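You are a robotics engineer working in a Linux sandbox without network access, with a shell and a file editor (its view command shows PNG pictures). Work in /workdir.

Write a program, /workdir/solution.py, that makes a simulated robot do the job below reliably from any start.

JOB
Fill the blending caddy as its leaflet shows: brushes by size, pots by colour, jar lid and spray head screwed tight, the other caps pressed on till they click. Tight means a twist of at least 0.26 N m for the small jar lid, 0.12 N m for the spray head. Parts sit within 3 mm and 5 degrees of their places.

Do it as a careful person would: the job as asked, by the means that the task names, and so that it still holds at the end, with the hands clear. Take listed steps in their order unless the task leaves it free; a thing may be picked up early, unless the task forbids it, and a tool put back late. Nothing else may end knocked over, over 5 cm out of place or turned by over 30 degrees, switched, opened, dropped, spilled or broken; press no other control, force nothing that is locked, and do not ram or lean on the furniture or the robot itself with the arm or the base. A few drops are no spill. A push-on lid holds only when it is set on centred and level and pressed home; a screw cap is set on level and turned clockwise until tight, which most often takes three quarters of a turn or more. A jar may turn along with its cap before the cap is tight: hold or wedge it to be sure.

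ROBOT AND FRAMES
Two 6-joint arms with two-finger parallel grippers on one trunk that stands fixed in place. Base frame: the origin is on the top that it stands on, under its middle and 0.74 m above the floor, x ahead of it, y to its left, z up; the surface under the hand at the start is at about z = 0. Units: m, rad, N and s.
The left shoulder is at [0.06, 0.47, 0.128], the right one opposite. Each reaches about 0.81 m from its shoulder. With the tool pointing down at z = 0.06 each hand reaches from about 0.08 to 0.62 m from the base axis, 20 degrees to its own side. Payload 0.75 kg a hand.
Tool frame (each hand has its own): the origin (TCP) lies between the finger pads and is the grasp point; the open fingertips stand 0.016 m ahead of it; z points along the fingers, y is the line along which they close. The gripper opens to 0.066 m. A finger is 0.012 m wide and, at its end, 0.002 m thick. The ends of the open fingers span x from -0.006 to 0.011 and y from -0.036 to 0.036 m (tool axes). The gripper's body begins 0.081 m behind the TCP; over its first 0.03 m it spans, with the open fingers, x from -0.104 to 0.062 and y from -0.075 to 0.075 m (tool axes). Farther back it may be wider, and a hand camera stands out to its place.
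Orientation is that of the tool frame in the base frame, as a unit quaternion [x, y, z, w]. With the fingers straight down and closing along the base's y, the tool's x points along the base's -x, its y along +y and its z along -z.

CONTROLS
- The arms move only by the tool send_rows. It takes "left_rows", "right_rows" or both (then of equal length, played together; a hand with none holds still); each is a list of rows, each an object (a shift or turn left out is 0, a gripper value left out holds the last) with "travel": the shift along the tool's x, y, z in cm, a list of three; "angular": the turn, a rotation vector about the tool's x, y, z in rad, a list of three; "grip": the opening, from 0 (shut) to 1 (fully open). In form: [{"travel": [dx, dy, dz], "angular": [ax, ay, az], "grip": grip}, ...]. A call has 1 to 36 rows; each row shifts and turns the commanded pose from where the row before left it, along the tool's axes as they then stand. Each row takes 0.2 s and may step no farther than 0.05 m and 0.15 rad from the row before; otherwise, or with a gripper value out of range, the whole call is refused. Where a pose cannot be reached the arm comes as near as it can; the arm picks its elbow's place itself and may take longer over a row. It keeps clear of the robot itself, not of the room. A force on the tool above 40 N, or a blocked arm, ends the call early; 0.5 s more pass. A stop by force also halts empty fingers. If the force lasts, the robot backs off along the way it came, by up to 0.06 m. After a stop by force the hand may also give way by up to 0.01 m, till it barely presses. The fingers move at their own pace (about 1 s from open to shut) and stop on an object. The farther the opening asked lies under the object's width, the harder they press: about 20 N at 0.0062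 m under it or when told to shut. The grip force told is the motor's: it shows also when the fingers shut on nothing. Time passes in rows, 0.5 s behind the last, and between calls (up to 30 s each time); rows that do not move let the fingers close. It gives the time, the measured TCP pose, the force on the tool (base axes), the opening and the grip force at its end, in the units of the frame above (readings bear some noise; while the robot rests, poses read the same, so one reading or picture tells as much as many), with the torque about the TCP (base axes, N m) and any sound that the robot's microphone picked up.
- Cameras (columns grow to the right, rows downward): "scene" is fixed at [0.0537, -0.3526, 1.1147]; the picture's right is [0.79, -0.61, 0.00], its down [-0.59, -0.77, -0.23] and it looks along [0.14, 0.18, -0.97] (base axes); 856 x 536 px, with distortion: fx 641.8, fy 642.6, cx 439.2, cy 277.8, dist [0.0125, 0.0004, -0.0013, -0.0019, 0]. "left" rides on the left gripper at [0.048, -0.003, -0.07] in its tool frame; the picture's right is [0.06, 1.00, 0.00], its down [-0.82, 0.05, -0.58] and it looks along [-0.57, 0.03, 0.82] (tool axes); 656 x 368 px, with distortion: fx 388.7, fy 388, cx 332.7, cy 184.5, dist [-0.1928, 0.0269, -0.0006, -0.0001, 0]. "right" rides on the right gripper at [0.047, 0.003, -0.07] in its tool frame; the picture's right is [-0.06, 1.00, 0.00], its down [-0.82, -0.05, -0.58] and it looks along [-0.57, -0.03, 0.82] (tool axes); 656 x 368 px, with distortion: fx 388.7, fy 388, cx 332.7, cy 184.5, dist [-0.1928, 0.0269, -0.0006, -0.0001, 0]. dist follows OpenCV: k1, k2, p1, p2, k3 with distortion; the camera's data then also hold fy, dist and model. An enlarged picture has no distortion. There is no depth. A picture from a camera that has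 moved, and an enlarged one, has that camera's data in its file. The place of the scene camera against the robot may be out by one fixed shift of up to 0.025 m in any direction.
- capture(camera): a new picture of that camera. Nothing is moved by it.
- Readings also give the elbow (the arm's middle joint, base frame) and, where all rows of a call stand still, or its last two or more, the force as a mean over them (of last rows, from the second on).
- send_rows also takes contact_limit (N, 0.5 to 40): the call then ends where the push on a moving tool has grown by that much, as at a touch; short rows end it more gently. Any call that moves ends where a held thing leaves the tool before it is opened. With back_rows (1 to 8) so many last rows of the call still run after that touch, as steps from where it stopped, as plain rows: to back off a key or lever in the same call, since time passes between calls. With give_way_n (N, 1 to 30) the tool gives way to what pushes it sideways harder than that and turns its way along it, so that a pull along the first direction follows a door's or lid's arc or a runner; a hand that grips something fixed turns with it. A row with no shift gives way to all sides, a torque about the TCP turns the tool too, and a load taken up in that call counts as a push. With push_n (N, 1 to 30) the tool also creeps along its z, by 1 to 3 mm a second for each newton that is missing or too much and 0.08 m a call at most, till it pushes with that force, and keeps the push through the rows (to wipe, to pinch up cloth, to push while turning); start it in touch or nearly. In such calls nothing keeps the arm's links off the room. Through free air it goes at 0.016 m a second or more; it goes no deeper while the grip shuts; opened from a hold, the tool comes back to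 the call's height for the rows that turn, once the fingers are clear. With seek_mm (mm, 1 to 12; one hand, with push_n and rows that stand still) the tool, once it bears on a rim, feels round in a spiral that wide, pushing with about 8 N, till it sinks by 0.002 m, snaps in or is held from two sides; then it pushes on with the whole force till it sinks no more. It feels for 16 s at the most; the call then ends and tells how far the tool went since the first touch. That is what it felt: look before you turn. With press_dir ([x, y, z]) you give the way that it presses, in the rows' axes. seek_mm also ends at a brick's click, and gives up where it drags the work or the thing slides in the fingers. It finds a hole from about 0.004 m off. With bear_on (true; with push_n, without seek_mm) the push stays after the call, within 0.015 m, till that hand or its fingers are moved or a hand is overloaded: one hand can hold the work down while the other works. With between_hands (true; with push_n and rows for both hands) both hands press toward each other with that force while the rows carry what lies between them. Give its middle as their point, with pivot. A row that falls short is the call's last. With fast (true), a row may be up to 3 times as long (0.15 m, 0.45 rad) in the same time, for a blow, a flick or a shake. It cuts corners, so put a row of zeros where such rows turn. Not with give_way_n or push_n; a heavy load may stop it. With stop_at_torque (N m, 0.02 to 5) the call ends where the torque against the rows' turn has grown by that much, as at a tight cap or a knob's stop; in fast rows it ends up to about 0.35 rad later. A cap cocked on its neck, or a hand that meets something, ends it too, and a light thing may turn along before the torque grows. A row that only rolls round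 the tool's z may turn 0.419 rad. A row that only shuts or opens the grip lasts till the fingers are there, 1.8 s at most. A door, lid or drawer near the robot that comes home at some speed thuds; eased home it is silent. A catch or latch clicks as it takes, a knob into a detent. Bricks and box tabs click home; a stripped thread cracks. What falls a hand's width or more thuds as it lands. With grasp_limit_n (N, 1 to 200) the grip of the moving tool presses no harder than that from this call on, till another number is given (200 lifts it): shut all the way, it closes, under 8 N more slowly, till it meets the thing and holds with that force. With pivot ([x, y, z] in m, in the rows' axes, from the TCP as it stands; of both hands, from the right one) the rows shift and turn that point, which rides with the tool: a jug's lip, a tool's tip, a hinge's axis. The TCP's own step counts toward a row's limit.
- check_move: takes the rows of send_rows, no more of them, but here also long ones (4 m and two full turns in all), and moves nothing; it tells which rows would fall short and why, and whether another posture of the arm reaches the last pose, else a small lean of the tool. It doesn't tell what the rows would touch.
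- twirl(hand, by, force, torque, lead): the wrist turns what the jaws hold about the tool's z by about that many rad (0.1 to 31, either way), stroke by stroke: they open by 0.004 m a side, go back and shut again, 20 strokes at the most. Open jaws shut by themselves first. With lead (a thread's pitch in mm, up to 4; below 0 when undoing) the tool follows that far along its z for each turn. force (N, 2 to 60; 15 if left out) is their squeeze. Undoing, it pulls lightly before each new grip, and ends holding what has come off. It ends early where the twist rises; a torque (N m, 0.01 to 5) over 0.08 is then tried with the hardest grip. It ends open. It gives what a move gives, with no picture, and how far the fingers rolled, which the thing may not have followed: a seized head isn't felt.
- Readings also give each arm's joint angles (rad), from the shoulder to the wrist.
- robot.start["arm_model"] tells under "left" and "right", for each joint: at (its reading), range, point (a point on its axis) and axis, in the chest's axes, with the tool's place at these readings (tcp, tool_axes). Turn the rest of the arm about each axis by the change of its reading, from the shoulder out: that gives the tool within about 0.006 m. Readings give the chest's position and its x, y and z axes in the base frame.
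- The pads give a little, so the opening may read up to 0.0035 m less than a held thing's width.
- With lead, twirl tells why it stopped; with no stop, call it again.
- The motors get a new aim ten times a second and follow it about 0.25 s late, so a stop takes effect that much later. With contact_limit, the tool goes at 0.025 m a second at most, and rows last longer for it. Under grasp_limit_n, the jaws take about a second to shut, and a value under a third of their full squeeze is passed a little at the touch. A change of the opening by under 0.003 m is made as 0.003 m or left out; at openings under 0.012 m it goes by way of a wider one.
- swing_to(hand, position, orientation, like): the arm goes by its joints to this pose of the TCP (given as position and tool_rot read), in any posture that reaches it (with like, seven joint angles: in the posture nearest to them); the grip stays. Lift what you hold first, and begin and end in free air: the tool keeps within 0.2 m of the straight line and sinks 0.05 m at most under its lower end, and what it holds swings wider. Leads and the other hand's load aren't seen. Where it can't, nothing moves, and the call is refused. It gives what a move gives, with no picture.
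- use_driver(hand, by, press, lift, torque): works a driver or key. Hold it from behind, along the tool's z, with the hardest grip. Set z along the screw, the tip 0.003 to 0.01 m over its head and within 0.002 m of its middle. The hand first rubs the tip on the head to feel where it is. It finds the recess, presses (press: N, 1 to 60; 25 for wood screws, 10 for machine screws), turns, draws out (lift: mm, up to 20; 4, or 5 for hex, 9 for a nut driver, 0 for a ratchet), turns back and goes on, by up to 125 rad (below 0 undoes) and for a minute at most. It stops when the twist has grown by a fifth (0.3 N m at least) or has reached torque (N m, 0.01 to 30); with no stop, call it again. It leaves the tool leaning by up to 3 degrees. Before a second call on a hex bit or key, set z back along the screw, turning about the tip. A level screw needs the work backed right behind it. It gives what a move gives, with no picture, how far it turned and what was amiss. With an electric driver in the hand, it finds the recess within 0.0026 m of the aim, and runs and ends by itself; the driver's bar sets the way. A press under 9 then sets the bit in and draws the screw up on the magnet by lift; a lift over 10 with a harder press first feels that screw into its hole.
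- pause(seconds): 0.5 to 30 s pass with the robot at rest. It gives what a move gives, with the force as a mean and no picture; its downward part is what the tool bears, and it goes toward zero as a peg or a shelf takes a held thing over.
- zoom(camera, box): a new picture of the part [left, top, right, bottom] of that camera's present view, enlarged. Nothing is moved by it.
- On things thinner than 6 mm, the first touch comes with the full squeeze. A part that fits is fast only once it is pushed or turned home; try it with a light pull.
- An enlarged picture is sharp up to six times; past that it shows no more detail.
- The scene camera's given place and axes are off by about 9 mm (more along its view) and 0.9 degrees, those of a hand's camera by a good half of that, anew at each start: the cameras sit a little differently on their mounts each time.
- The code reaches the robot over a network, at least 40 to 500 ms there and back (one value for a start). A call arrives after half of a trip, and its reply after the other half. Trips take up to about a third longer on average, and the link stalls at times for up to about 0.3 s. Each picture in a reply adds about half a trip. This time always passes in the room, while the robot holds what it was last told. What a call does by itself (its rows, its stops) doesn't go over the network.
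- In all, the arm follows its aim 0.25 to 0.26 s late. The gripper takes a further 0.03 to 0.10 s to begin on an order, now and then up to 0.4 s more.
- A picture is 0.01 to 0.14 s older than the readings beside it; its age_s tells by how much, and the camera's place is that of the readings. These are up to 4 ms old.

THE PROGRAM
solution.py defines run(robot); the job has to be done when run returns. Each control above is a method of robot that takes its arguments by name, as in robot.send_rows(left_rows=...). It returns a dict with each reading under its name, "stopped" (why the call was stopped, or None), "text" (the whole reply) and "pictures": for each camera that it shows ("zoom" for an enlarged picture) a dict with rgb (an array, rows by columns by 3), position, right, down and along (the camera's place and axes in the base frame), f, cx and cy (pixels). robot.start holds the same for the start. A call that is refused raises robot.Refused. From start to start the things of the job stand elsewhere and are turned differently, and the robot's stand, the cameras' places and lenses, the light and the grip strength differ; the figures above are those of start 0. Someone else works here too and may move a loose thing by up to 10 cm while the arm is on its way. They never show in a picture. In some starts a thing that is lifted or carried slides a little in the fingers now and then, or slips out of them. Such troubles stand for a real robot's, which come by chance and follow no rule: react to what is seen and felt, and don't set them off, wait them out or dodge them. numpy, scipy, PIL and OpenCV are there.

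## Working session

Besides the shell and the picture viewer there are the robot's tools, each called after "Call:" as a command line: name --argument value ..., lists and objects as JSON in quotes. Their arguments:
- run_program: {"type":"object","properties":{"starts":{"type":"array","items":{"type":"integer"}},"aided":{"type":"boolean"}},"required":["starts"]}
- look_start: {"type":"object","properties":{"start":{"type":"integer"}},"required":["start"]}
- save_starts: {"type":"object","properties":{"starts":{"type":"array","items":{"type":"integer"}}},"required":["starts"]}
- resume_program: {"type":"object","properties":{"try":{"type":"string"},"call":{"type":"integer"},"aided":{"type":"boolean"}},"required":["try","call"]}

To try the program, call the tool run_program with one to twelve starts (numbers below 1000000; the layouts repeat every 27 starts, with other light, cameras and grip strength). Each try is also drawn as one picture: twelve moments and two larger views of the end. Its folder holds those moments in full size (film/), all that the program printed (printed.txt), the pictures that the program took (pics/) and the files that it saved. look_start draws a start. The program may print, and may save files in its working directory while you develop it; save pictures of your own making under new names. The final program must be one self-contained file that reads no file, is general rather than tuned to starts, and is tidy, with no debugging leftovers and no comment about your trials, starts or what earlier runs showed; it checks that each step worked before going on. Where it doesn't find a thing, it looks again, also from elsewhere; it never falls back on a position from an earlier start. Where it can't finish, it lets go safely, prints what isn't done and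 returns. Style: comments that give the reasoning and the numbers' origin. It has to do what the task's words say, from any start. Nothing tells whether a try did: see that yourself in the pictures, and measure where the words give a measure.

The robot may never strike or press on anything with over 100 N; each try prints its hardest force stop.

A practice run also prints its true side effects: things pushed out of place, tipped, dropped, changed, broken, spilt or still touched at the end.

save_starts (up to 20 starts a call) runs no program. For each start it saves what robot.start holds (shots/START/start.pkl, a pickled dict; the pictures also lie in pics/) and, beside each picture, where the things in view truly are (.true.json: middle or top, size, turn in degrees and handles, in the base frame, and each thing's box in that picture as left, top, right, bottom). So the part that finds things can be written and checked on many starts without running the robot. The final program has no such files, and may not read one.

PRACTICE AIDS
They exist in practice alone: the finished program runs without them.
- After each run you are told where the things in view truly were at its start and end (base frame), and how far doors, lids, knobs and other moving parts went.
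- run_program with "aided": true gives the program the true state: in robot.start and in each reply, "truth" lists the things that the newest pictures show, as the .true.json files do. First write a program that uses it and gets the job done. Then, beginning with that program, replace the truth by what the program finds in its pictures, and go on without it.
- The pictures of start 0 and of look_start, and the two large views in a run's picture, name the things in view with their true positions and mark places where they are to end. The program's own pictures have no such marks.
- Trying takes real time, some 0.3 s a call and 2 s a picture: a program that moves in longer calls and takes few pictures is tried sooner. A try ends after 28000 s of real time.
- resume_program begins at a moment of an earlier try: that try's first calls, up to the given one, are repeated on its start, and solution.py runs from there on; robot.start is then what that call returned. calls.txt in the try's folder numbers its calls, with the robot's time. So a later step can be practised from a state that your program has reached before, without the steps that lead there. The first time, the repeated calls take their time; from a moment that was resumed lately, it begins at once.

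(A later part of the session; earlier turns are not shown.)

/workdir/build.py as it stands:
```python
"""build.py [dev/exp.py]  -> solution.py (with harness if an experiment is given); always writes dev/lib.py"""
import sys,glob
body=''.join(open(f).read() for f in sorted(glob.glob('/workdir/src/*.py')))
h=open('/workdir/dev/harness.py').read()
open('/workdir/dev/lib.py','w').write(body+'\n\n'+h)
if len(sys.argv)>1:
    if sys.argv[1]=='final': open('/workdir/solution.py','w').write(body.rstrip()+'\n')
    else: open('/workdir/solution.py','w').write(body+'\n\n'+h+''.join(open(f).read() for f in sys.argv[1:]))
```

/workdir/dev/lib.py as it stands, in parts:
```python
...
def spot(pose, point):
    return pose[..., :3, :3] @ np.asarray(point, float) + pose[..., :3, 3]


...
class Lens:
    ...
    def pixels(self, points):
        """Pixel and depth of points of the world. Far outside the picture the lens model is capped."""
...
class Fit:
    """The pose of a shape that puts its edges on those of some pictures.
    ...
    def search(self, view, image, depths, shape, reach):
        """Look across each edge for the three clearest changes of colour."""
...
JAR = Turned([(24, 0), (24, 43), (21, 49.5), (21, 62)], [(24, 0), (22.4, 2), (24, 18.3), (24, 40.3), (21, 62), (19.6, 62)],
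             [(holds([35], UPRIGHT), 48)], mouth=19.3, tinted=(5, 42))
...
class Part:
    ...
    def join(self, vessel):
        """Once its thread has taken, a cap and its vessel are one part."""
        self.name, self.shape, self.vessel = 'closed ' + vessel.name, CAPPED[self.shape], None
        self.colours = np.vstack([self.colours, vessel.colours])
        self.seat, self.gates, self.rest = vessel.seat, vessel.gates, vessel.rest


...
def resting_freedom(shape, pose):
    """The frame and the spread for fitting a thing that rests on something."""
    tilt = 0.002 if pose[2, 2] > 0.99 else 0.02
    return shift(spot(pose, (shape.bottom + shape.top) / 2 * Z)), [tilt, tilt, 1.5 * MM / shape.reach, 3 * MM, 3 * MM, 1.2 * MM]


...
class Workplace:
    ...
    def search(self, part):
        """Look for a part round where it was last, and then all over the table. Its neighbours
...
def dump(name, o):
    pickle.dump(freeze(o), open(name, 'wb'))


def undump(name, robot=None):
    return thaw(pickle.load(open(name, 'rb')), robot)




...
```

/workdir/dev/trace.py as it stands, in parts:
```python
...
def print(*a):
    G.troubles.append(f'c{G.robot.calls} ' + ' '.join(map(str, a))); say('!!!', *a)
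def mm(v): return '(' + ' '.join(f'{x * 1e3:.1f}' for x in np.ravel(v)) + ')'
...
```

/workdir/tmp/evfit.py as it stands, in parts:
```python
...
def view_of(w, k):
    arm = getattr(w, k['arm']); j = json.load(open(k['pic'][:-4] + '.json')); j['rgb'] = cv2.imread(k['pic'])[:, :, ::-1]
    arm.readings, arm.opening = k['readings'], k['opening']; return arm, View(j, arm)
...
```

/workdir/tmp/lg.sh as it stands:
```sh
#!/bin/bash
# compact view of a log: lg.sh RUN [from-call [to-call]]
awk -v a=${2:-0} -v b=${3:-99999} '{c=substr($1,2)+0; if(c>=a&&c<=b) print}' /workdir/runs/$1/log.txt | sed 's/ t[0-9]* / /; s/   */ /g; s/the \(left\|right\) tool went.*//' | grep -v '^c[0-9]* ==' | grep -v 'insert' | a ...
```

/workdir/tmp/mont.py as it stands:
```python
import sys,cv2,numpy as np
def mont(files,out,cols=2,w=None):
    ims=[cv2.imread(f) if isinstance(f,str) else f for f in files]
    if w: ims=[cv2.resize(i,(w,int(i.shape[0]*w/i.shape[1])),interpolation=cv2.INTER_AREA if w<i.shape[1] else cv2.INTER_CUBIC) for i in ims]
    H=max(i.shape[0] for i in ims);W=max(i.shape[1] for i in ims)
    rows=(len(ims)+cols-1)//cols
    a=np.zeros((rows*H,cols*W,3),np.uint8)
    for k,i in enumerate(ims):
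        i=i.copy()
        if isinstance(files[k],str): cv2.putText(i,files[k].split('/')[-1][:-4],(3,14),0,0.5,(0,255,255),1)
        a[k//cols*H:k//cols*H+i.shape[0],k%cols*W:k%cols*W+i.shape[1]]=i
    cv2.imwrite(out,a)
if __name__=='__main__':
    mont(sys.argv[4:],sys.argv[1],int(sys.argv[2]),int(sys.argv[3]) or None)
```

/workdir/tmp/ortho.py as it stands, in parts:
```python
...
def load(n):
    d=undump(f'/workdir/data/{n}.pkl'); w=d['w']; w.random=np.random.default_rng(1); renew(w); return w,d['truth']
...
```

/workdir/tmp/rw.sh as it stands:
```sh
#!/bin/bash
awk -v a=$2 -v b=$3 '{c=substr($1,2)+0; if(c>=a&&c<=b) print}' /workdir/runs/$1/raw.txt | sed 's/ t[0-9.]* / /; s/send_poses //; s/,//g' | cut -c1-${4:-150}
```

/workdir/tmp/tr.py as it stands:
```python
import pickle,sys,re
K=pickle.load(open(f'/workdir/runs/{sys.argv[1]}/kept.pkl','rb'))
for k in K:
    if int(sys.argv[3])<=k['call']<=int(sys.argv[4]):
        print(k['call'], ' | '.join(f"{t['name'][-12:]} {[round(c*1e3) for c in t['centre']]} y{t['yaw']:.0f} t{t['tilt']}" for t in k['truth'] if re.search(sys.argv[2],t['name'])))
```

```bash
cd /workdir
python3 - <<'E'
import re,glob
for f in sorted(glob.glob('/workdir/runs/047_start*/log.txt')):
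    name=None;n=0;out=[]
    for l in open(f):
        if ' take ' in l: name=' '.join(l.split()[3:5]); n=0
        m=re.search(r'in hand (\d+)/(\d+) slip \((.*?)\) \((.*?)\) w (\S+)',l)
        if m:
            a=[float(x) for x in m[3].split()]; d=[float(x) for x in m[4].split()]
            if n==0 and (max(map(abs,a))>3 or max(map(abs,d))>2): out.append(f'{l.split()[0]} {name} {m[1]}/{m[2]} sw{a[1]} ({d[0]} {d[2]})')
            n+=1
    print(f.split('/')[3], ' | '.join(out))
E
tmp/lg.sh 047_start11 1020 1330 | cut -c1-700
```

```text
047_start0 c951 overcap right 54/65 sw-1.6 (-4.9 0.2)
047_start10 c149 overcap right 63/70 sw-0.3 (-4.8 -0.6)
047_start11 c489 cup left 192/195 sw0.4 (2.2 1.1) | c604 jar lid 57/57 sw-4.1 (0.7 -0.5) | c784 spray head 74/130 sw-0.3 (-1.7 -2.9) | c972 overcap right 52/60 sw1.6 (-5.4 0.6) | c1010 purple pot 63/91 sw4.0 (0.1 0.5) | c1273 purple pot 128/150 sw-17.3 (-3.9 0.6)
047_start12 
047_start13 c125 bridge right 63/91 sw-0.4 (0.4 -2.8)
047_start2 c576 jar lid 57/57 sw-0.4 (2.9 -1.6) | c1205 purple lid 51/51 sw0.4 (2.3 1.2)
047_start4 c156 spray head 19/68 sw-17.7 (2.1 -2.1) | c182 overcap right 63/68 sw0.0 (-2.2 0.4) | c835 spray head 45/132 sw4.5 (0.7 1.2) | c1157 overcap right 59/63 sw4.0 (-5.4 2.4)
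047_start5 
047_start6 
047_start7 c105 overcap right 50/56 sw-1.0 (2.1 -1.0)
047_start8 c586 jar right 56/128 sw1.0 (2.1 -0.0)
047_start9 
 |d 15 -> 10.2 B |seek (-1.3 1.6 -0.3) |d 11 -> 9.3 B |ih 74/75 slip (0.5 -7.2 0.1) (1.3 -0.2 -1.8) w 36.5 |caddy 5/14 (-0.1 -0.4 -0.0) |d 15 -> 10.8 B |seek (-0.6 0.4 -0.4) |d 12 -> 11.0 B |ih 102/147 slip (-5.7 -17.0 -2.9) (-1.9 1.5 -0.2) w 36.5 |caddy 5/7 (0.5 -0.1 -0.0) |d 15 -> 10.7 B |seek (1.3 0.8 -0.3) |d 11 -> 10.7 B |ih 77/80 slip (5.1 10.6 2.9) (2.8 -1.2 -1.5) w 36.5 |caddy 30/35 (0.6 0.4 -0.1) |d 15 -> 11.2 B |seek (-1.0 1.1 0.1) |d 12 -> 10.1 B |ih 40/84 slip (0.3 -6.3 0.3) (-0.4 0.5 4.6) w 36.5 |caddy 10/16 (0.5 0.1 0.3) |d 15 -> 7.4 B |seek (-0.1 1.4 -1.0) |d 7 -> 6.9 B |ih 37/83 slip (-0.1 1.1 -0.3) (0.0 -0.6 1.5) w 36.5 |caddy 8/17 (0.3 0.9 -0.0) |d 15 -> 5.9 B |seek (0.5 0.
c1166 !!! Trouble: the purple pot is not seen in its seat. |search purple pot |found {'purple pot': '(0.0 0.0 0.0)'}
c1234 !!! Trouble: the purple pot is nowhere to be seen. |search purple pot |found {'purple pot': '(8.5 -4.2 7.5)'}
c1252 take purple pot right lean 0 head -90 w 38.0 gap 7.0 at (224.3 -273.6 18.3) |sight 98/188 m0.25 moved (2.2 -1.1 0.0) 
c1259 !!! Trouble: the fingers closed to 40 mm on the purple pot.
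c1262 take purple pot right lean 0 head 90 w 38.0 gap 7.0 at (226.4 -274.7 18.3) |sight 105/203 m0.24 moved (-0.0 0.1 -0.7) |held w 39.9 off (-0.0 0.0 2.2) ease 1.0 |ih 128/150 slip (1.6 -17.3 0.3) (-3.9 0.0 0.6) w 38.8 |caddy 98/106 (-1.0 1.5 -0.1) |d 15 -> 11.5 B |seek (1.5 2.0 -13.8) |d -2 -> -2.4 |seated 103/114 m0.29 off (0.9 0.1 0.4) (-0.0 0.1 0.0)
c1291 take blue pot right lean 0 head 180 w 38.0 gap 7.0 at (126.9 -125.2 -1.4) |sight 157/213 m0.32 moved (0.5 -0.0 0.8) |held w 36.5 off (0.4 0.0 0.0) ease 1.0 |ih 128/164 slip (0.0 0.6 -0.0) (-0.7 -0.1 -1.1) w 36.5 |caddy 38/42 (0.4 -0.0 0.5) |d 15 -> -0.6 |seated 162/208 m0.44 off (1.4 -0.5 0.3) (-0.5 -0.3 0.0)
c1320 take teal pot right lean 10 head 165 w 38.0 gap 7.0 at (57.0 95.8 0.5) |sight 151/213 m0.46 moved (-0.2 0.3 0.4) |held w 36.7 off (-1.7 0.0 -2.0) ease 1.0 |ih 136/162 slip (0.1 0.4 -0.0) (-0.6 -0.1 -0.0) w 36.7 |caddy 60/78 (-0.1 -0.3 0.5)
```

```bash
cd /workdir; tmp/lg.sh 047_start11 995 1022 | cut -c1-500; tmp/rw.sh 047_start11 1006 1024 140; python3 tmp/tr.py 047_start11 'purple paint|caddy' 1000 1300 | head -14; python3 tmp/mont.py tmp/a.png 3 520 $(ls runs/047_start11/c10[0-5]*.jpg | head -4) runs/047_start11/c1166_seated.jpg runs/047_start11/c1273_held.jpg
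```

```text
 |['heard: snap'] |press (False) -> True at (-0.1 -0.4 0.5) |seated 94/110 m0.47 off (-0.5 -0.6 0.3) (0.6 -0.4 -0.0)
c1000 take purple pot right lean -20 head -45 w 38.0 gap 7.0 at (292.2 85.2 -0.8) |sight 85/104 m0.36 moved (0.7 1.4 0.7) |held w 36.7 off (-0.2 0.0 0.1) ease 1.0 |ih 63/91 slip (-0.2 4.0 -0.1) (0.1 -0.0 0.5) w 36.7 |caddy 9/11 (1.0 -0.5 0.1) |d 15 -> 10.2 B |seek (-1.3 1.6 -0.3) 
c1006 r at (289.3 82.2 40.7) miss (0.6 -0.1 0.4) F [-5.1 -12.5 -0.5] M [0.03 -0.05 -0.03] w 52.1 0.1 
c1007 r grip at (288.6 82.5 40.5) miss (-0.1 0.2 0.2) F [-1.9 -8.2 0.4] M [-0.05 0.04 -0.02] w 36.7 22.2 
c1008 r at (288.6 82.3 71.0) miss (-0.1 -0.2 -4.5) F [0.9 2.0 -5.9] M [0.1 -0.04 -0.03] w 36.7 22.3 
c1009 r at (212.9 -264.2 100.8) miss (1.5 1.1 -0.8) F [0.1 -0.5 3.2] M [-0.04 0.1 0.05] w 36.7 21.6 
c1011 r at (212.6 -264.5 76.0) miss (0.8 1.1 -0.4) F [-1.0 1.2 2.6] M [-0.1 -0.04 -0.11] w 36.7 22.1 
c1012 r at (212.1 -265.8 74.5) miss (0.3 -0.2 0.1) F [1.8 5.0 -1.9] M [0.12 0.08 0.07] w 36.7 22.3 
c1013 r at (212.5 -266.9 72.2) miss (0.7 -1.3 -0.2) F [1.3 0.4 2.6] M [-0.04 0.13 0.05] w 36.7 22.0 
c1014 r at (211.9 -266.6 68.6) miss (0.1 -1.0 -1.8) F [-1.7 -6.4 -0.6] M [-0.1 0.0 0.15] w 36.7 22.2 
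c1015 r at (212.1 -264.1 68.8) miss (0.3 1.4 0.4) F [3.0 6.2 -1.8] M [-0.06 -0.02 0.0] w 36.7 22.1 
c1016 r at (211.7 -265.6 66.1) miss (-0.1 0.0 -0.3) F [2.3 0.2 2.8] M [-0.09 0.13 0.02] w 36.7 21.7 
c1017 r at (211.9 -265.6 65.6) miss (0.1 -0.1 1.2) F [-1.0 -6.7 5.7] M [0.05 0.21 0.04] w 36.7 21.8 
c1018 r at (213.2 -265.4 65.0) miss (1.4 0.2 2.6) F [0.9 -2.9 11.1] M [0.12 0.07 0.01] w 36.7 21.9 
c1019 r at (213.8 -266.1 64.0) miss (2.0 -0.5 3.6) F [3.1 -2.2 13.4] M [-0.15 0.13 -0.01] w 36.5 22.2 
c1020 r at (211.9 -265.7 65.1) miss (0.1 -0.2 1.1) F [3.0 1.3 -4.2] M [0.14 -0.13 -0.05] w 36.5 22.5 
c1021 r seek at (210.6 -264.1 64.8) miss (-1.2 1.5 0.8) F [1.3 -7.4 14.1] M [-0.01 -0.07 -0.2] w 36.5 21.8 the right tool went since the fir
c1022 r take_hold at (210.6 -264.1 65.1) miss (-0.6 0.7 0.3) F [1.7 -0.2 0.5] M [0.07 -0.12 0.14] w 36.5 20.9 
c1023 r at (209.6 -264.1 65.5) miss (-1.6 0.7 0.7) F [-1.8 -4.5 -0.1] M [0.14 -0.15 -0.05] w 36.5 21.6 
c1024 r at (209.8 -264.1 65.3) miss (-1.4 0.7 2.5) F [-0.5 1.6 7.7] M [-0.04 0.09 -0.02] w 36.5 21.6 
1000 ending caddy [284, -171, 45] y-92 t0 | le paint pot [289, 88, 22] y-105 t0
1002 ending caddy [284, -171, 45] y-92 t0 | le paint pot [289, 88, 22] y-105 t0
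1010 ending caddy [284, -171, 45] y-92 t0 | le paint pot [216, -267, 82] y177 t1
1029 ending caddy [284, -171, 45] y-92 t0 | le paint pot [209, -266, 84] y179 t14
1048 ending caddy [284, -171, 45] y-92 t0 | le paint pot [210, -268, 81] y180 t14
1065 ending caddy [284, -171, 45] y-92 t0 | le paint pot [217, -266, 85] y180 t7
1084 ending caddy [284, -171, 45] y-92 t0 | le paint pot [210, -263, 83] y-177 t19
1104 ending caddy [284, -171, 45] y-92 t0 | le paint pot [209, -264, 87] y-178 t15
1124 ending caddy [284, -171, 45] y-92 t0 | le paint pot [210, -265, 89] y-178 t16
1144 ending caddy [284, -171, 45] y-92 t0 | le paint pot [207, -264, 89] y-178 t16
1166 ending caddy [283, -170, 45] y-93 t0 | le paint pot [218, -270, 40] y-178 t25
1168 ending caddy [283, -170, 45] y-93 t0 | le paint pot [218, -270, 40] y-178 t25
1170 ending caddy [283, -170, 45] y-93 t0 | le paint pot [218, -270, 40] y-178 t25
1172 ending caddy [283, -170, 45] y-93 t0 | le paint pot [218, -270, 40] y-178 t25
```

View /workdir/tmp/a.png

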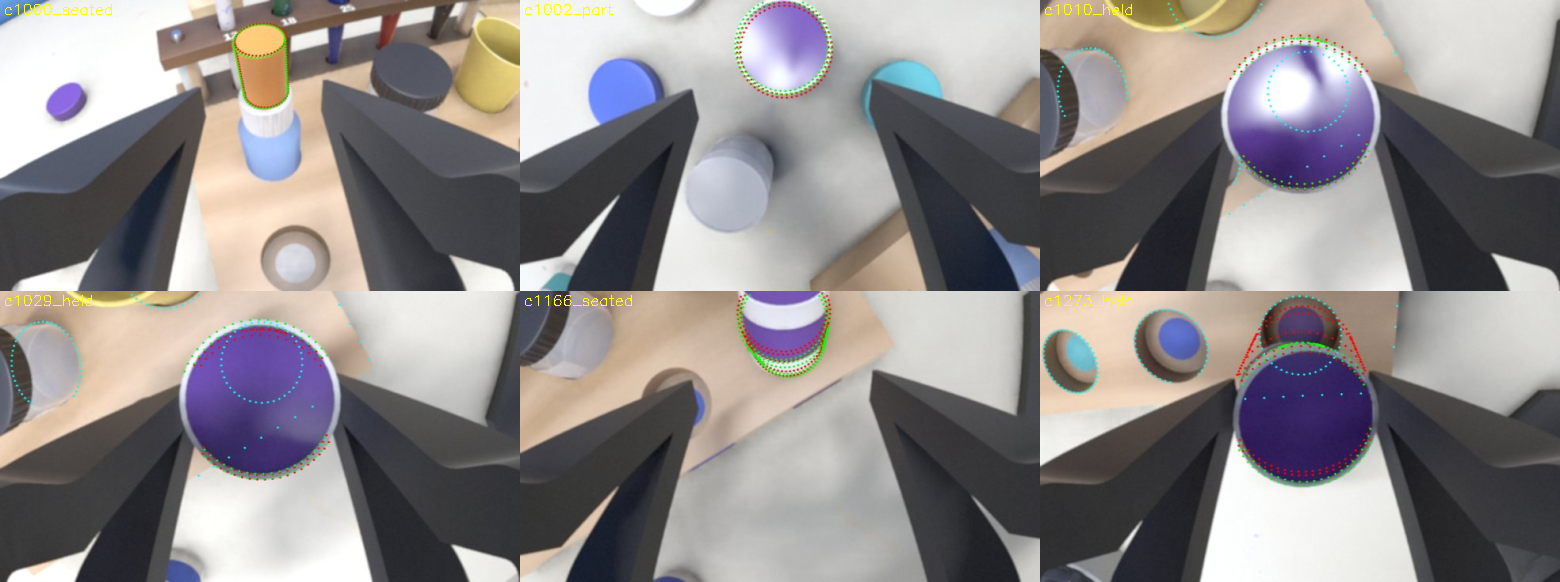

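```bash
cd /workdir; cat > tmp/lag.py <<'E'
import re,glob,numpy as np,collections
free=[];pairs=[];ends=collections.defaultdict(list)
for d in sorted(glob.glob('/workdir/runs/047_start*')):
    raw={}
    for l in open(d+'/raw.txt'):
        m=re.match(r'c(\d+) \S+ (\w) (\w+) at \((.*?)\) miss \((.*?)\) F \[(.*?)\]',l)
        if m: raw[int(m[1])]=(float(m[4].split()[2]),float(m[5].split()[2]),m[3])
    name=None
    for l in open(d+'/log.txt'):
        if ' insert ' in l: name=l.split()[4]
        if ' take ' in l: name=None
        m=re.match(r'c(\d+) .*descend touch (\S+) -> (\S+)',l)
        if m and name:
            c=int(m[1]); touch=float(m[2]); h=float(m[3]); z0=raw[c][0]; k=c-1; seq=[]
            while k in raw and raw[k][0]-z0+h<touch and c-k<45:
                if raw[k][0]-z0>4: free.append(raw[k][1]); seq.append(raw[k][1])
                k-=1
            pairs+=list(zip(seq,seq[1:]))
            ends[name].append(round(h,1))
free=np.array(free);print(len(free),free.mean(),free.std(),np.percentile(free,[90,99,99.7,100]))
p=np.array(pairs).min(1);print(np.percentile(p,[90,99,99.7,100]))
for n,v in ends.items(): print(n,sorted(v)[::max(1,len(v)//14)])
E
python3 tmp/lag.py
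```

```text
3471 0.0016133679055027363 0.6853008611401129 [0.8   1.7   2.159 4.5  ]
[0.3   0.969 1.4   2.8  ]
ease [-9.0, -9.0, -9.0, -1.9, -0.9, -0.4, 0.2, 0.5, 4.2, 7.9, 10.0, 15.2, 15.9, 16.4, 16.8, 18.7]
brush [-4.5, -4.1, -3.4, -2.7, -2.4, -2.1, -1.6, -1.3, -1.1, -0.8, -0.7, -0.6, -0.3, 0.3, 1.1, 2.0]
lid [-1.7, -0.7, -0.5, -0.5, -0.3, -0.1, 0.1, 0.2, 0.9, 1.3, 2.2, 2.3, 3.1, 7.8, 9.0]
jar [-1.4, -1.3, -1.0, -0.7, -0.6, -0.5, -0.4, 2.1, 8.2, 8.4]
head [1.7, 6.4, 14.5, 14.9, 15.4, 15.8, 15.8, 15.9, 15.9, 16.1, 16.5, 16.9, 17.4, 17.7, 18.6, 65.0]
bottle [-2.6, -2.2, -2.0, -1.2, -0.8, -0.3, 1.0, 9.1, 13.9]
pot [-2.4, -0.5, -0.3, -0.1, 0.1, 0.3, 0.5, 0.5, 1.3, 1.5, 5.9, 6.4, 9.3, 10.7, 11.0]
```

```bash
cd /workdir; cat tmp/evfit.py; grep -h -A1 'take jar r\|take jar l' runs/047_start*/log.txt | grep -v '^--' | cut -d' ' -f1,4- | cut -c1-60 | paste - - | head -20; f=""; for s in 5 0 2 7 8 11; do c=$(grep -A1 'take jar r\|take jar l' runs/047_start$s/log.txt | sed -n 2p | cut -d' ' -f1 | tr -d c); f="$f $(ls runs/047_start$s/c$(printf %04d $c)_*.jpg)"; done; python3 tmp/mont.py tmp/a.png 3 560 $f
```

```text
"""offline: close look + first in-hand fit of each directly installed part, against truth"""
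import sys, os, re, glob, json, importlib
sys.path[:0] = ['/workdir/dev', '/workdir/tmp']
L = importlib.import_module(os.environ.get('LIB', 'lib')); globals().update(vars(L)); __name__ = '__main__'
NAMES = {'bridge': 'brush bridge', 'cup': 'rinse cup', 'jar': 'small retarder jar', 'bottle': 'small mist bottle'}
def tname(n): return NAMES.get(n) or (n.replace('brush', 'blending brush') if 'brush' in n else n.replace(' pot', ' paint pot') if 'pot' in n else n.replace(' lid', ' pot lid'))
def mm(v): return '(' + ' '.join(f'{x * 1e3:5.1f}' for x in np.ravel(v)) + ')'
def cases(run, only=None):
    d = f'/workdir/runs/{run}'; K = pickle.load(open(d + '/kept.pkl', 'rb'))
    pics = sorted(glob.glob(d + '/pics/*.png'), key=lambda p: int(os.path.basename(p).split('_')[0]))[-len(K):]
    for k, p in zip(K, pics): k['pic'] = p
    log = open(d + '/log.txt').read().split('\n')
    for i, l in enumerate(log):
        m = re.match(r'c(\d+) t\d+ == (.*)', l)
        if not m or (only and not re.search(only, m[2])): continue
        c, name = int(m[1]), m[2]
        seg = list(itertools.takewhile(lambda s: '==' not in s, log[i + 1:]))
        ks = [k for k in K if k['call'] > c][:2]
        s = [re.search(r'sight.*moved \((.*)\) turned \((.*)\)', x) for x in seg]; s = [x for x in s if x]
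        if not s or len(ks) < 2 or ks[1]['held'] != name: continue
        w = undump(d + f'/w{c}.pkl'); part = w.parts[name]
        yield w, part, ks, np.array(s[0][1].split(), float) * MM, np.array(s[0][2].split(), float) * DEG, [x for x in seg if 'take' in x][0]
def view_of(w, k):
    arm = getattr(w, k['arm']); j = json.load(open(k['pic'][:-4] + '.json')); j['rgb'] = cv2.imread(k['pic'])[:, :, ::-1]
    arm.readings, arm.opening = k['readings'], k['opening']; return arm, View(j, arm)
def truth(k, name):
    t = [t for t in k['truth'] if t['name'] == tname(name)]
    return np.array(t[0]['centre']) if t else np.full(3, np.nan)
if __name__ == '__main__' and sys.argv[0].endswith('evfit.py'):
    E = []; CT = {}
    for run in sys.argv[2:]: CT[run] = np.array([t['centre'] for k in pickle.load(open(f'/workdir/runs/{run}/kept.pkl', 'rb')) for t in k['truth'] if t['name'] == 'blending caddy'][0]) * [1, 1, 0]
    for run in sys.argv[2:]:
        for w, part, (k0, k1), mv, tn, take in cases(run, sys.argv[1]):
            mid = (part.shape.top + part.shape.bottom) / 2 * Z
            prior = part.pose; old = shift(mv) @ about(prior[:3, 3], twist(np.r_[tn, 0, 0, 0])) @ prior
            arm, v = view_of(w, k0)
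            try: new = w.sight_part(v, part)
            except Trouble: print(run, part.name, 'LOST'); continue
            arm, v1 = view_of(w, k1); arm.held = part; part.pose = None
            width = float(re.search(r' w ([\d.]+)', take)[1]) * MM; arm.hold = Hold(arm, None, width, 0)
            # the hand would have gone to the new pose: the error of that pose moves into the grasp
            spin = np.eye(4)
            first = k1['first']; tool0 = old @ inverse(first) if len(part.shape.spins) <= 2 else None
            if tool0 is not None:
                arm.first_grasp = pinched(inverse(tool0) @ new, inverse(first))
            else: arm.first_grasp = first
            arm.grasp = arm.first_grasp; w.sight_held(arm, v1)
            d = untwist(shift(-PAD) @ arm.grasp @ inverse(arm.first_grasp) @ shift(PAD))
            t0, t1 = truth(k0, part.name), truth(k1, part.name)
            off = w.caddy[:3, 3] - CT[run]; t0, t1 = t0 + off, t1 + off
            e = [spot(prior, mid) - t0, spot(new, mid) - t0, spot(v1.tool @ arm.first_grasp, mid) - t1, spot(v1.tool @ arm.grasp, mid) - t1]; E.append(e)
            print(run[-2:], f'{part.name:12s}', re.search(r'lean (\S+)', take)[1].rjust(3), 'survey', mm(e[0]), 'close', mm(e[1]), 'first', mm(e[2]), 'held', mm(e[3]), f'swing {d[1] / DEG:4.1f}')
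    E = np.array(E); print('mean', mm(np.nanmean(E, 0)), '\nstd ', mm(np.nanstd(E, 0)))
c505 take jar left lean -40 head -15 w 48.0 gap 7.0 at (407.	c508  sight 134/236 merit 0.42 moved (-0.1 0.9 0.2) turned (
c563 take jar lid left lean -10 head -75 w 47.2 gap 7.0 at (	c565  sight 58/58 merit 0.68 moved (0.2 -0.3 0.7) turned (-0
c585 take jar lid right lean 30 head -105 w 47.2 gap 7.0 at 	c588  sight 89/102 merit 0.52 moved (1.8 1.2 0.1) turned (0.
c531 take jar right lean -40 head -45 w 48.0 gap 7.0 at (428	c533  sight 131/277 merit 0.33 moved (0.2 -0.9 -0.3) turned 
c589 take jar lid right lean -30 head -75 w 47.2 gap 7.0 at 	c592  sight 105/105 merit 0.82 moved (0.0 -0.0 0.9) turned (
c533 take jar left lean -40 head -15 w 48.0 gap 7.0 at (369.	c536  sight 149/247 merit 0.42 moved (0.9 0.5 -0.3) turned (
c593 take jar lid left lean -30 head -120 w 47.2 gap 7.0 at 	c595  sight 101/101 merit 0.81 moved (0.3 -0.2 0.7) turned (
c620 take jar lid right lean -30 head 30 w 47.2 gap 7.0 at (	c623  sight 85/93 merit 0.31 moved (0.3 -0.8 0.2) turned (0.
c455 take jar left lean -30 head 45 w 48.0 gap 7.0 at (332.9	c457  sight 119/254 merit 0.23 moved (0.1 -0.9 -1.9) turned 
c626 take jar right lean -40 head -45 w 48.0 gap 7.0 at (440	c629  sight 111/283 merit 0.27 moved (0.6 1.1 -0.4) turned (
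c714 take jar lid left lean -10 head 105 w 47.2 gap 7.0 at (	c717  sight 81/81 merit 0.76 moved (-0.3 0.1 0.6) turned (-0
c738 take jar lid right lean -30 head -45 w 47.2 gap 7.0 at 	c741  sight 103/103 merit 0.63 moved (-0.3 0.1 0.7) turned (
c502 take jar left lean -30 head -15 w 48.0 gap 7.0 at (420.	c505  sight 127/254 merit 0.25 moved (-0.2 -0.2 -0.9) turned
c564 take jar lid left lean -30 head -75 w 47.2 gap 7.0 at (	c566  sight 99/106 merit 0.65 moved (-0.0 0.0 0.0) turned (-
c582 take jar left lean -40 head 105 w 48.0 gap 7.0 at (332.	c585  sight 131/256 merit 0.31 moved (-0.5 -0.1 -0.1) turned
c642 take jar lid left lean -10 head -165 w 47.2 gap 7.0 at 	c645  sight 73/82 merit 0.55 moved (-0.4 -0.5 -0.2) turned (
c665 take jar lid right lean -30 head 45 w 47.2 gap 7.0 at (	c668  sight 101/105 merit 0.31 moved (-0.3 -0.5 -0.2) turned
c480 take jar left lean -30 head 15 w 48.0 gap 7.0 at (339.8	c483 Trouble: the jar is not where it was.
c503 take jar left lean -30 head 15 w 48.0 gap 7.0 at (339.9	c507 Trouble: the jar is not where it was.
c527 take jar left lean -30 head 15 w 48.0 gap 7.0 at (339.8	c530 Trouble: the jar is not where it was.
```

View /workdir/tmp/a.png

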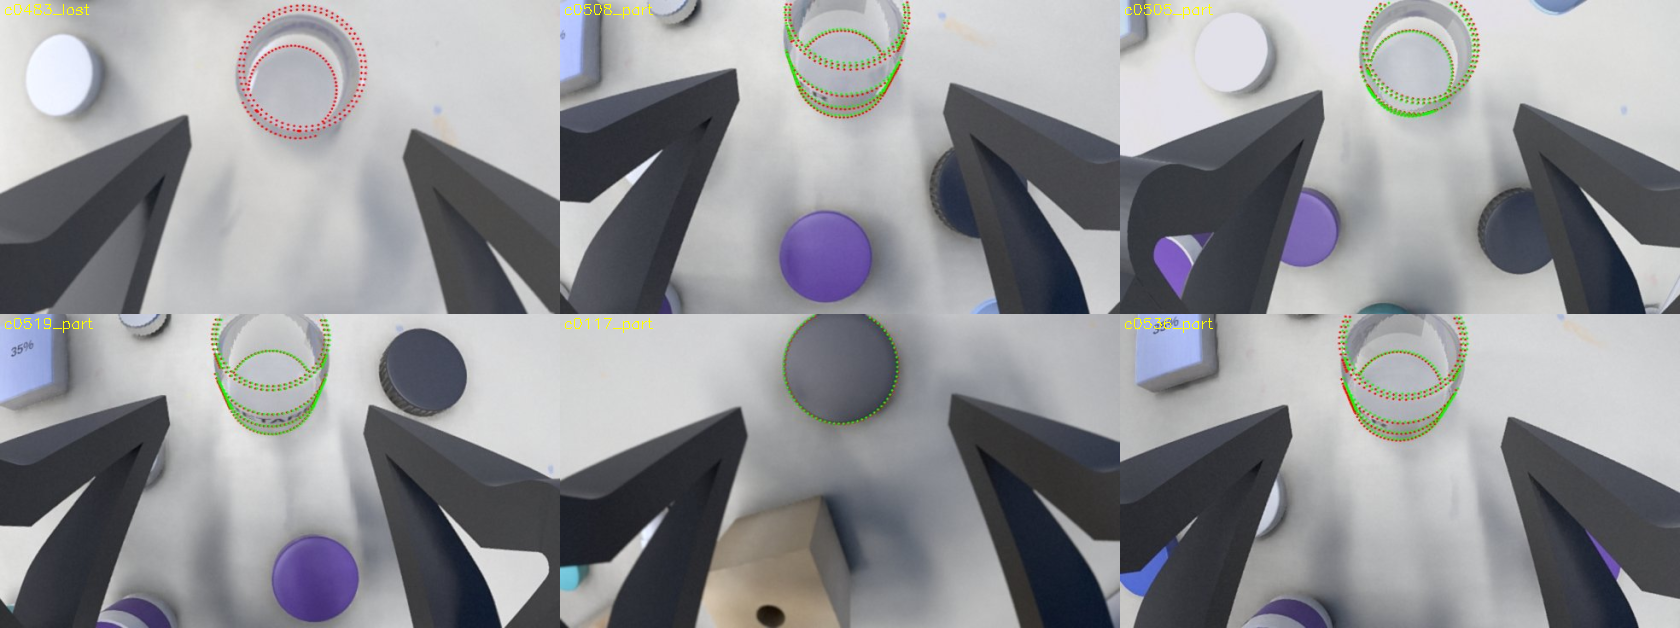

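```bash
cd /workdir; python3 build.py dev/trace.py; cat > tmp/jar1.py <<'E'
import sys; sys.path[:0]=['/workdir/tmp']
exec(open('/workdir/tmp/evfit.py').read().split("if __name__ ==")[0])
out=[]
for run in sorted(glob.glob('/workdir/runs/047_start*')):
    d=run; K = pickle.load(open(d + '/kept.pkl', 'rb'))
    pics = sorted(glob.glob(d + '/pics/*.png'), key=lambda p: int(os.path.basename(p).split('_')[0]))[-len(K):]
    for k, p in zip(K, pics): k['pic'] = p
    m=re.search(r'c(\d+) t\d+ == jar\n',open(d+'/log.txt').read())
    if not m: continue
    c=int(m[1]); w=undump(d+f'/w{c}.pkl'); part=w.parts['jar']; k=[k for k in K if k['call']>c][0]
    arm,v=view_of(w,k); v=copy.copy(v)
    frame, spread = resting_freedom(JAR, part.pose)
    f=Fit([v],JAR,part.pose,spread,(6,4,3,2),frame=frame)
    out.append((run[-2:],v,f.pose)); print(run[-2:],f'{f.share:.2f}',mm((f.pose-part.pose)[:3,3]),[f'{f.hits[f.groups==g].mean():.1f}' if (f.groups==g).any() else '-' for g in range(8)])
ims=[]
for n,v,pose in out[:8]:
    c=v.pixels(spot(pose,.04*Z))[0]; x,y=int(c[0])-100,max(int(c[1])-90,0)
    im=cv2.resize(v.rgb[y:y+190,x:x+200],None,fx=2.2,fy=2.2,interpolation=cv2.INTER_CUBIC).astype(float)
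    ims.append(np.uint8(np.clip((im-np.median(im))*2.2+150,0,255)))
cv2.imwrite('/workdir/tmp/a.png',np.vstack([np.hstack(ims[:4]),np.hstack(ims[4:8])])[:,:,::-1])
pickle.dump([(n,v.rgb,pose) for n,v,pose in out],open('/workdir/tmp/jar.pkl','wb'))
E
OMP_NUM_THREADS=1 python3 tmp/jar1.py
```

```text
t0 0.00 (  0.0   0.0   0.0) ['-', '-', '-', '-', '-', '-', '-', '-']
10 0.00 (  0.0   0.0   0.0) ['-', '-', '-', '-', '-', '-', '-', '-']
11 0.00 (  0.0   0.0   0.0) ['-', '-', '-', '-', '-', '-', '-', '-']
12 0.00 (  0.0   0.0   0.0) ['-', '-', '-', '-', '-', '-', '-', '-']
t2 0.00 (  0.0   0.0   0.0) ['-', '-', '-', '-', '-', '-', '-', '-']
t4 0.00 (  0.0   0.0   0.0) ['-', '-', '-', '-', '-', '-', '-', '-']
t5 0.60 (  3.0   0.1  -0.1) ['0.3', '0.5', '0.5', '0.9', '0.4', '0.6', '0.8', '0.9']
t7 0.00 (  0.0   0.0   0.0) ['-', '-', '-', '-', '-', '-', '-', '-']
t8 0.00 (  0.0   0.0   0.0) ['-', '-', '-', '-', '-', '-', '-', '-']Traceback (most recent call last):
  File "/workdir/tmp/jar1.py", line 18, in <module>
    im=cv2.resize(v.rgb[y:y+190,x:x+200],None,fx=2.2,fy=2.2,interpolation=cv2.INTER_CUBIC).astype(float)
       ~~~~~~~~~~^^^^^^^^^^^^^^^^^^^^^^^^^^^^^^^^^^^^^^^^^^^^^^^^^^^^^^^^^^^^^^^^^^^^^^^^^
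cv2.error: OpenCV(4.12.0) /io/opencv/modules/imgproc/src/resize.cpp:4208: error: (-215:Assertion failed) !ssize.empty() in function 'resize'
```

View /workdir/tmp/a.png

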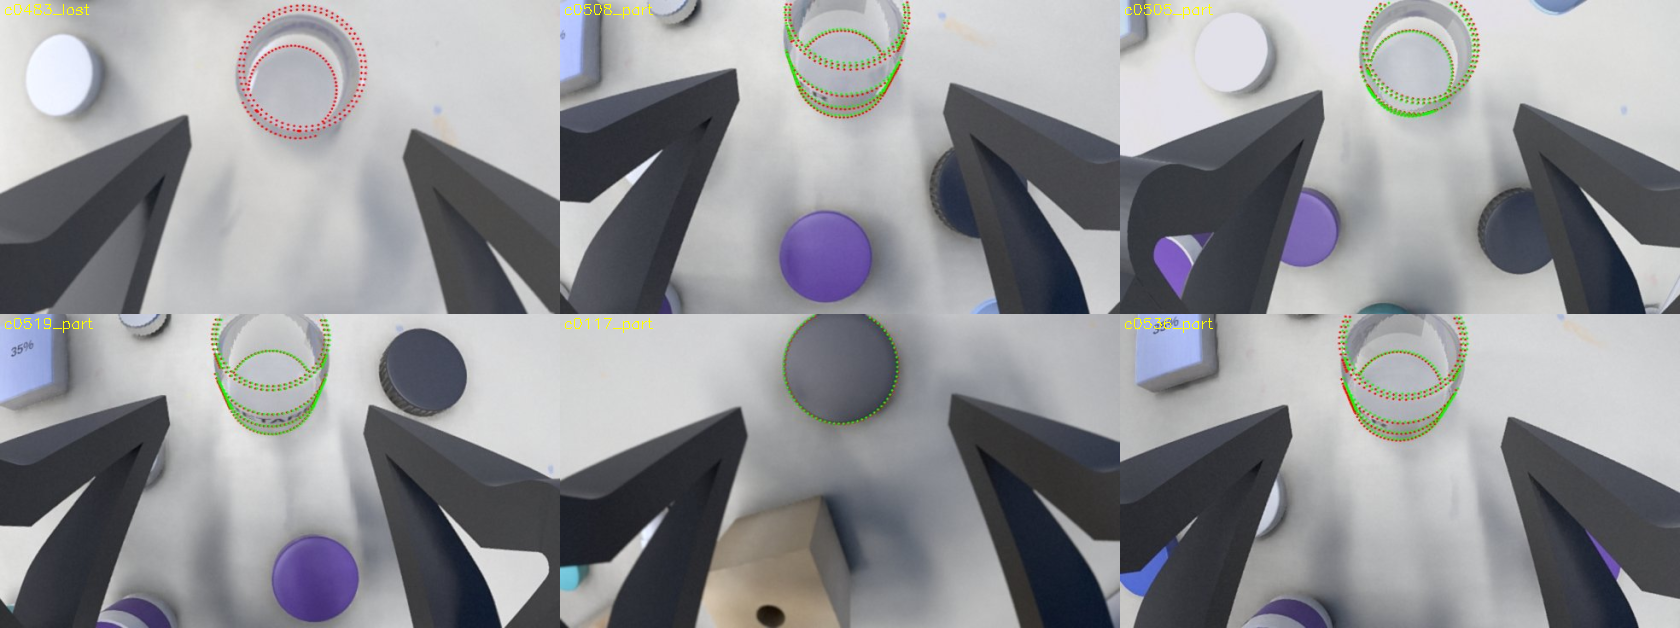

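```bash
cd /workdir; ls runs/047_start5/pics | tail -4; sed -i "s#sorted(glob.glob(d + '/pics/\*.png'),#sorted([p for p in glob.glob(d + '/pics/*.png') if 'scene' not in p],#" tmp/evfit.py tmp/jar1.py; OMP_NUM_THREADS=1 python3 tmp/jar1.py
```

```text
701_left.json
701_left.png
703_scene.json
703_scene.png
t0 0.57 ( -0.1   0.9   0.2) ['0.8', '0.5', '0.6', '0.7', '0.4', '0.2', '0.6', '0.7']
10 0.48 (  0.2  -0.9  -0.3) ['0.8', '0.3', '0.6', '0.8', '0.2', '0.3', '0.7', '0.6']
11 0.60 (  0.9   0.5  -0.3) ['0.9', '0.5', '0.5', '0.7', '0.5', '0.3', '0.7', '0.7']
12 0.52 ( -0.2  -0.0   0.0) ['0.8', '0.4', '0.8', '0.7', '0.5', '0.2', '0.8', '0.2']
t2 0.58 (  0.1   0.5  -0.7) ['0.8', '0.4', '0.7', '0.6', '0.6', '0.2', '0.8', '0.6']
t4 0.52 ( -0.4  -0.0  -0.2) ['0.8', '0.3', '0.6', '0.7', '0.4', '0.3', '0.6', '0.8']
t5 0.38 ( -0.1  -0.4  -0.3) ['-', '0.1', '-', '0.8', '0.4', '0.3', '0.9', '0.9']
t7 0.56 (  0.5   0.1  -0.3) ['0.9', '0.5', '0.3', '0.5', '0.5', '0.3', '0.8', '0.8']
t8 0.53 (  0.1   0.4   0.1) ['-', '0.6', '-', '-', '0.3', '0.7', '-', '-']
```

View /workdir/tmp/a.png

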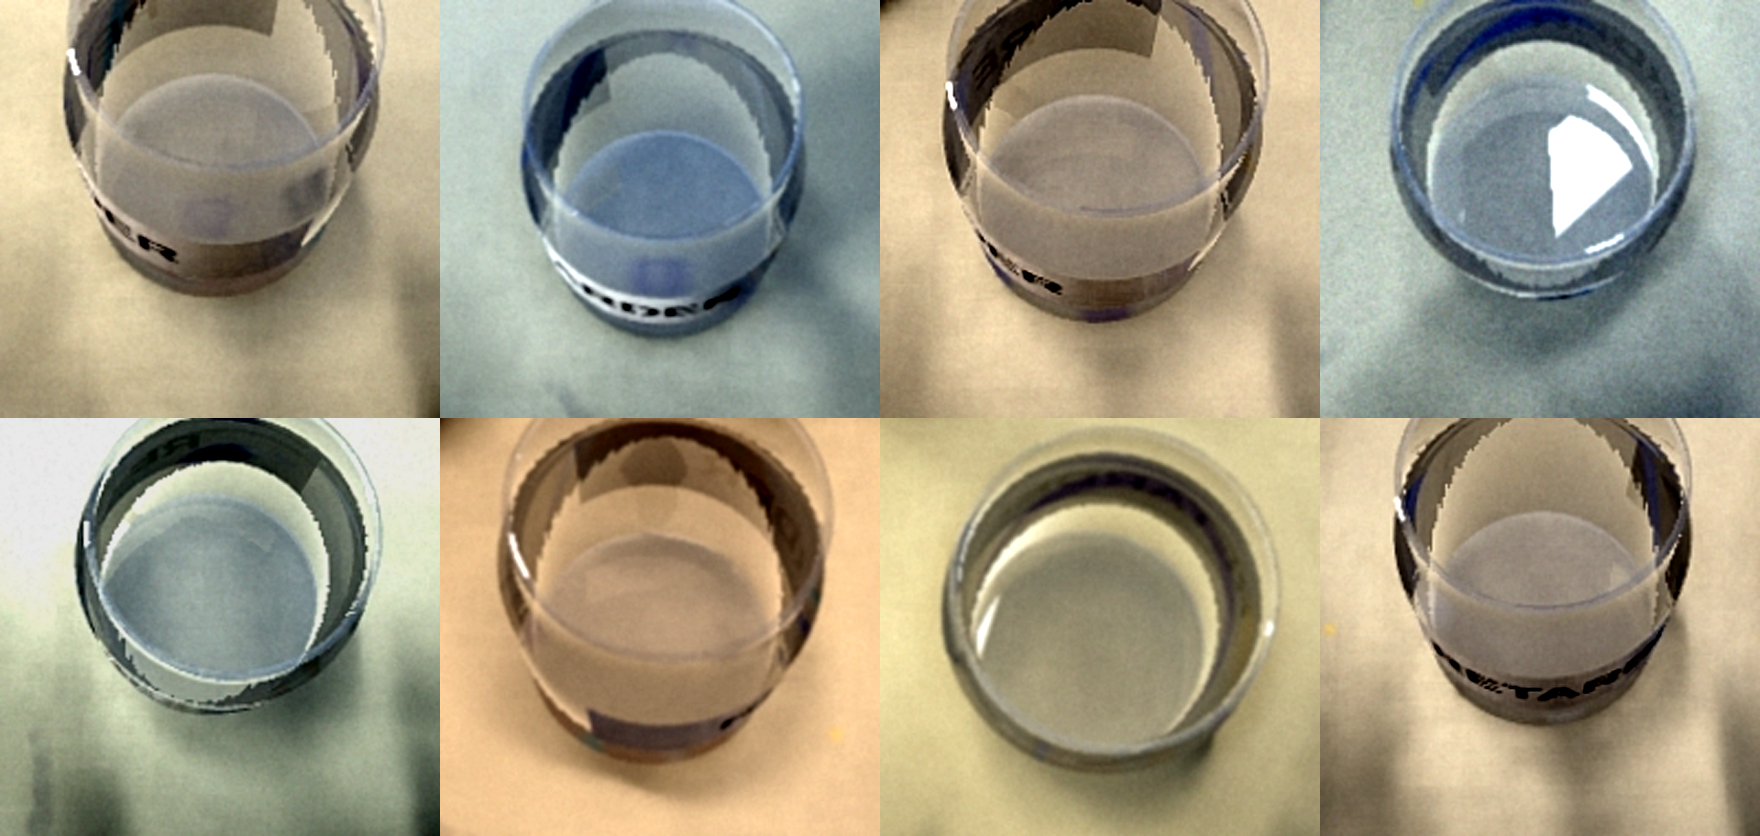

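```bash
cd /workdir; ls start0/pics shots/0 shots/0/pics; python3 - <<'E'
import json
j=json.load(open('/workdir/shots/0/pics/000_scene.true.json'))
print(type(j), list(j)[:8] if isinstance(j,dict) else '')
t=j['things'] if isinstance(j,dict) else j
for x in t:
    if 'black' in x['name'] or 'caddy' in x['name']: print(x)
if isinstance(j,dict): print({k:v for k,v in j.items() if k!='things'})
E
grep -h 'bla ' runs/047_start*/printed.txt | cut -c1-200
```

```text
shots/0:
pics
start.pkl

shots/0/pics:
000_left.json
000_left.png
000_left.true.json
000_right.json
000_right.png
000_right.true.json
000_scene.json
000_scene.png
000_scene.true.json

start0/pics:
000_left.json
000_left.png
000_right.json
000_right.png
000_scene.json
000_scene.png
<class 'dict'> ['time_s', 'things']
{'name': 'blending caddy', 'centre': [0.295, -0.17, 0.045], 'size': [0.29, 0.194, 0.089], 'yaw': -90.0, 'tilt': 0, 'foot_top_z': [0.0, 0.089], 'box': [390, 171, 546, 361]}
{'name': 'black blending brush', 'centre': [0.349, -0.569, 0.021], 'size': [0.052, 0.017, 0.224], 'yaw': 88.0, 'tilt': 92, 'foot_top_z': [0.009, 0.034], 'box': [597, 376, 709, 466]}
{'time_s': 0.0}
whi 3.2/0/0 | gre 3.1/0/-2 | blu 2.0/2/0 | red 1.5/0/1 | bla 1.4/0/1
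whi 1.3/1/-1 | gre 1.7/0/-0 | blu 3.5/3/1 | red 3.2/3/2 | bla 3.9/3/-0
whi 1.4/0/-0 | gre 3.4/3/1 | blu 2.4/3/1 | red 1.4/0/1 | bla 0.9/0/1
white pot (290.1 40.3 -12.1)/0 | teal pot (236.9 300.0 -12.1)/0 | blue pot (205.9 101.2 -12.1)/0 | purple pot (161.1 38.2 -12.1)/0 | bottle (1.1 2.0 -0.1)/0 | whi 0.5/0/-1 | gre 4.3/3/-1 | blu 0.5/0/-
white pot (-84.8 40.7 -10.5)/0 | teal pot (-120.9 -124.3 -10.5)/0 | blue pot (-212.0 -28.5 -10.5)/0 | purple pot (-356.7 14.0 -10.5)/0 | bottle (-215.9 -252.6 -10.5)/0 | jar (-363.3 89.3 -10.6)/0 | cu
whi 1.4/2/3 | gre 2.0/0/0 | blu 2.2/2/0 | red 2.2/0/2 | bla 2.3/2/0
whi 1.6/0/-0 | gre 3.5/3/-5 | blu 2.7/2/-0 | red 3.3/2/-0 | bla 3.1/3/-0
white pot (-87.1 48.2 -12.0)/0 | teal pot (-181.3 -135.6 -12.0)/0 | blue pot (-253.7 -50.6 -12.0)/0 | purple pot (-368.2 31.7 -12.0)/0 | bottle (-277.6 -248.7 -12.0)/0 | jar (-380.5 84.4 -12.1)/0 | wh
white pot (-153.0 61.3 -11.9)/0 | teal pot (-195.2 -97.7 -11.9)/0 | blue pot (-158.2 -104.8 -11.9)/0 | purple pot (-290.1 9.3 -11.9)/0 | bottle (105.6 -262.0 -11.9)/0 | jar (-311.9 56.4 -12.0)/0 | cup
whi 1.6/0/-1 | gre 1.8/0/1 | blu 2.4/2/0 | red 2.5/2/0 | bla 1.1/0/-1
whi 0.7/0/-1 | gre 1.1/0/1 | blu 1.6/2/1 | red 1.9/1/1 | bla 1.9/1/-1 | blue lid (-404.8 -157.8 -47.1)/0
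white pot (100.4 -111.1 -12.0)/0 | teal pot (193.1 -98.7 -12.0)/0 | blue pot (38.5 -131.8 -12.0)/0 | purple pot (5.6 -237.5 -12.0)/0 | bottle (-246.4 -134.9 -11.9)/0 | jar (-183.4 -487.9 -12.1)/0 | cu
```

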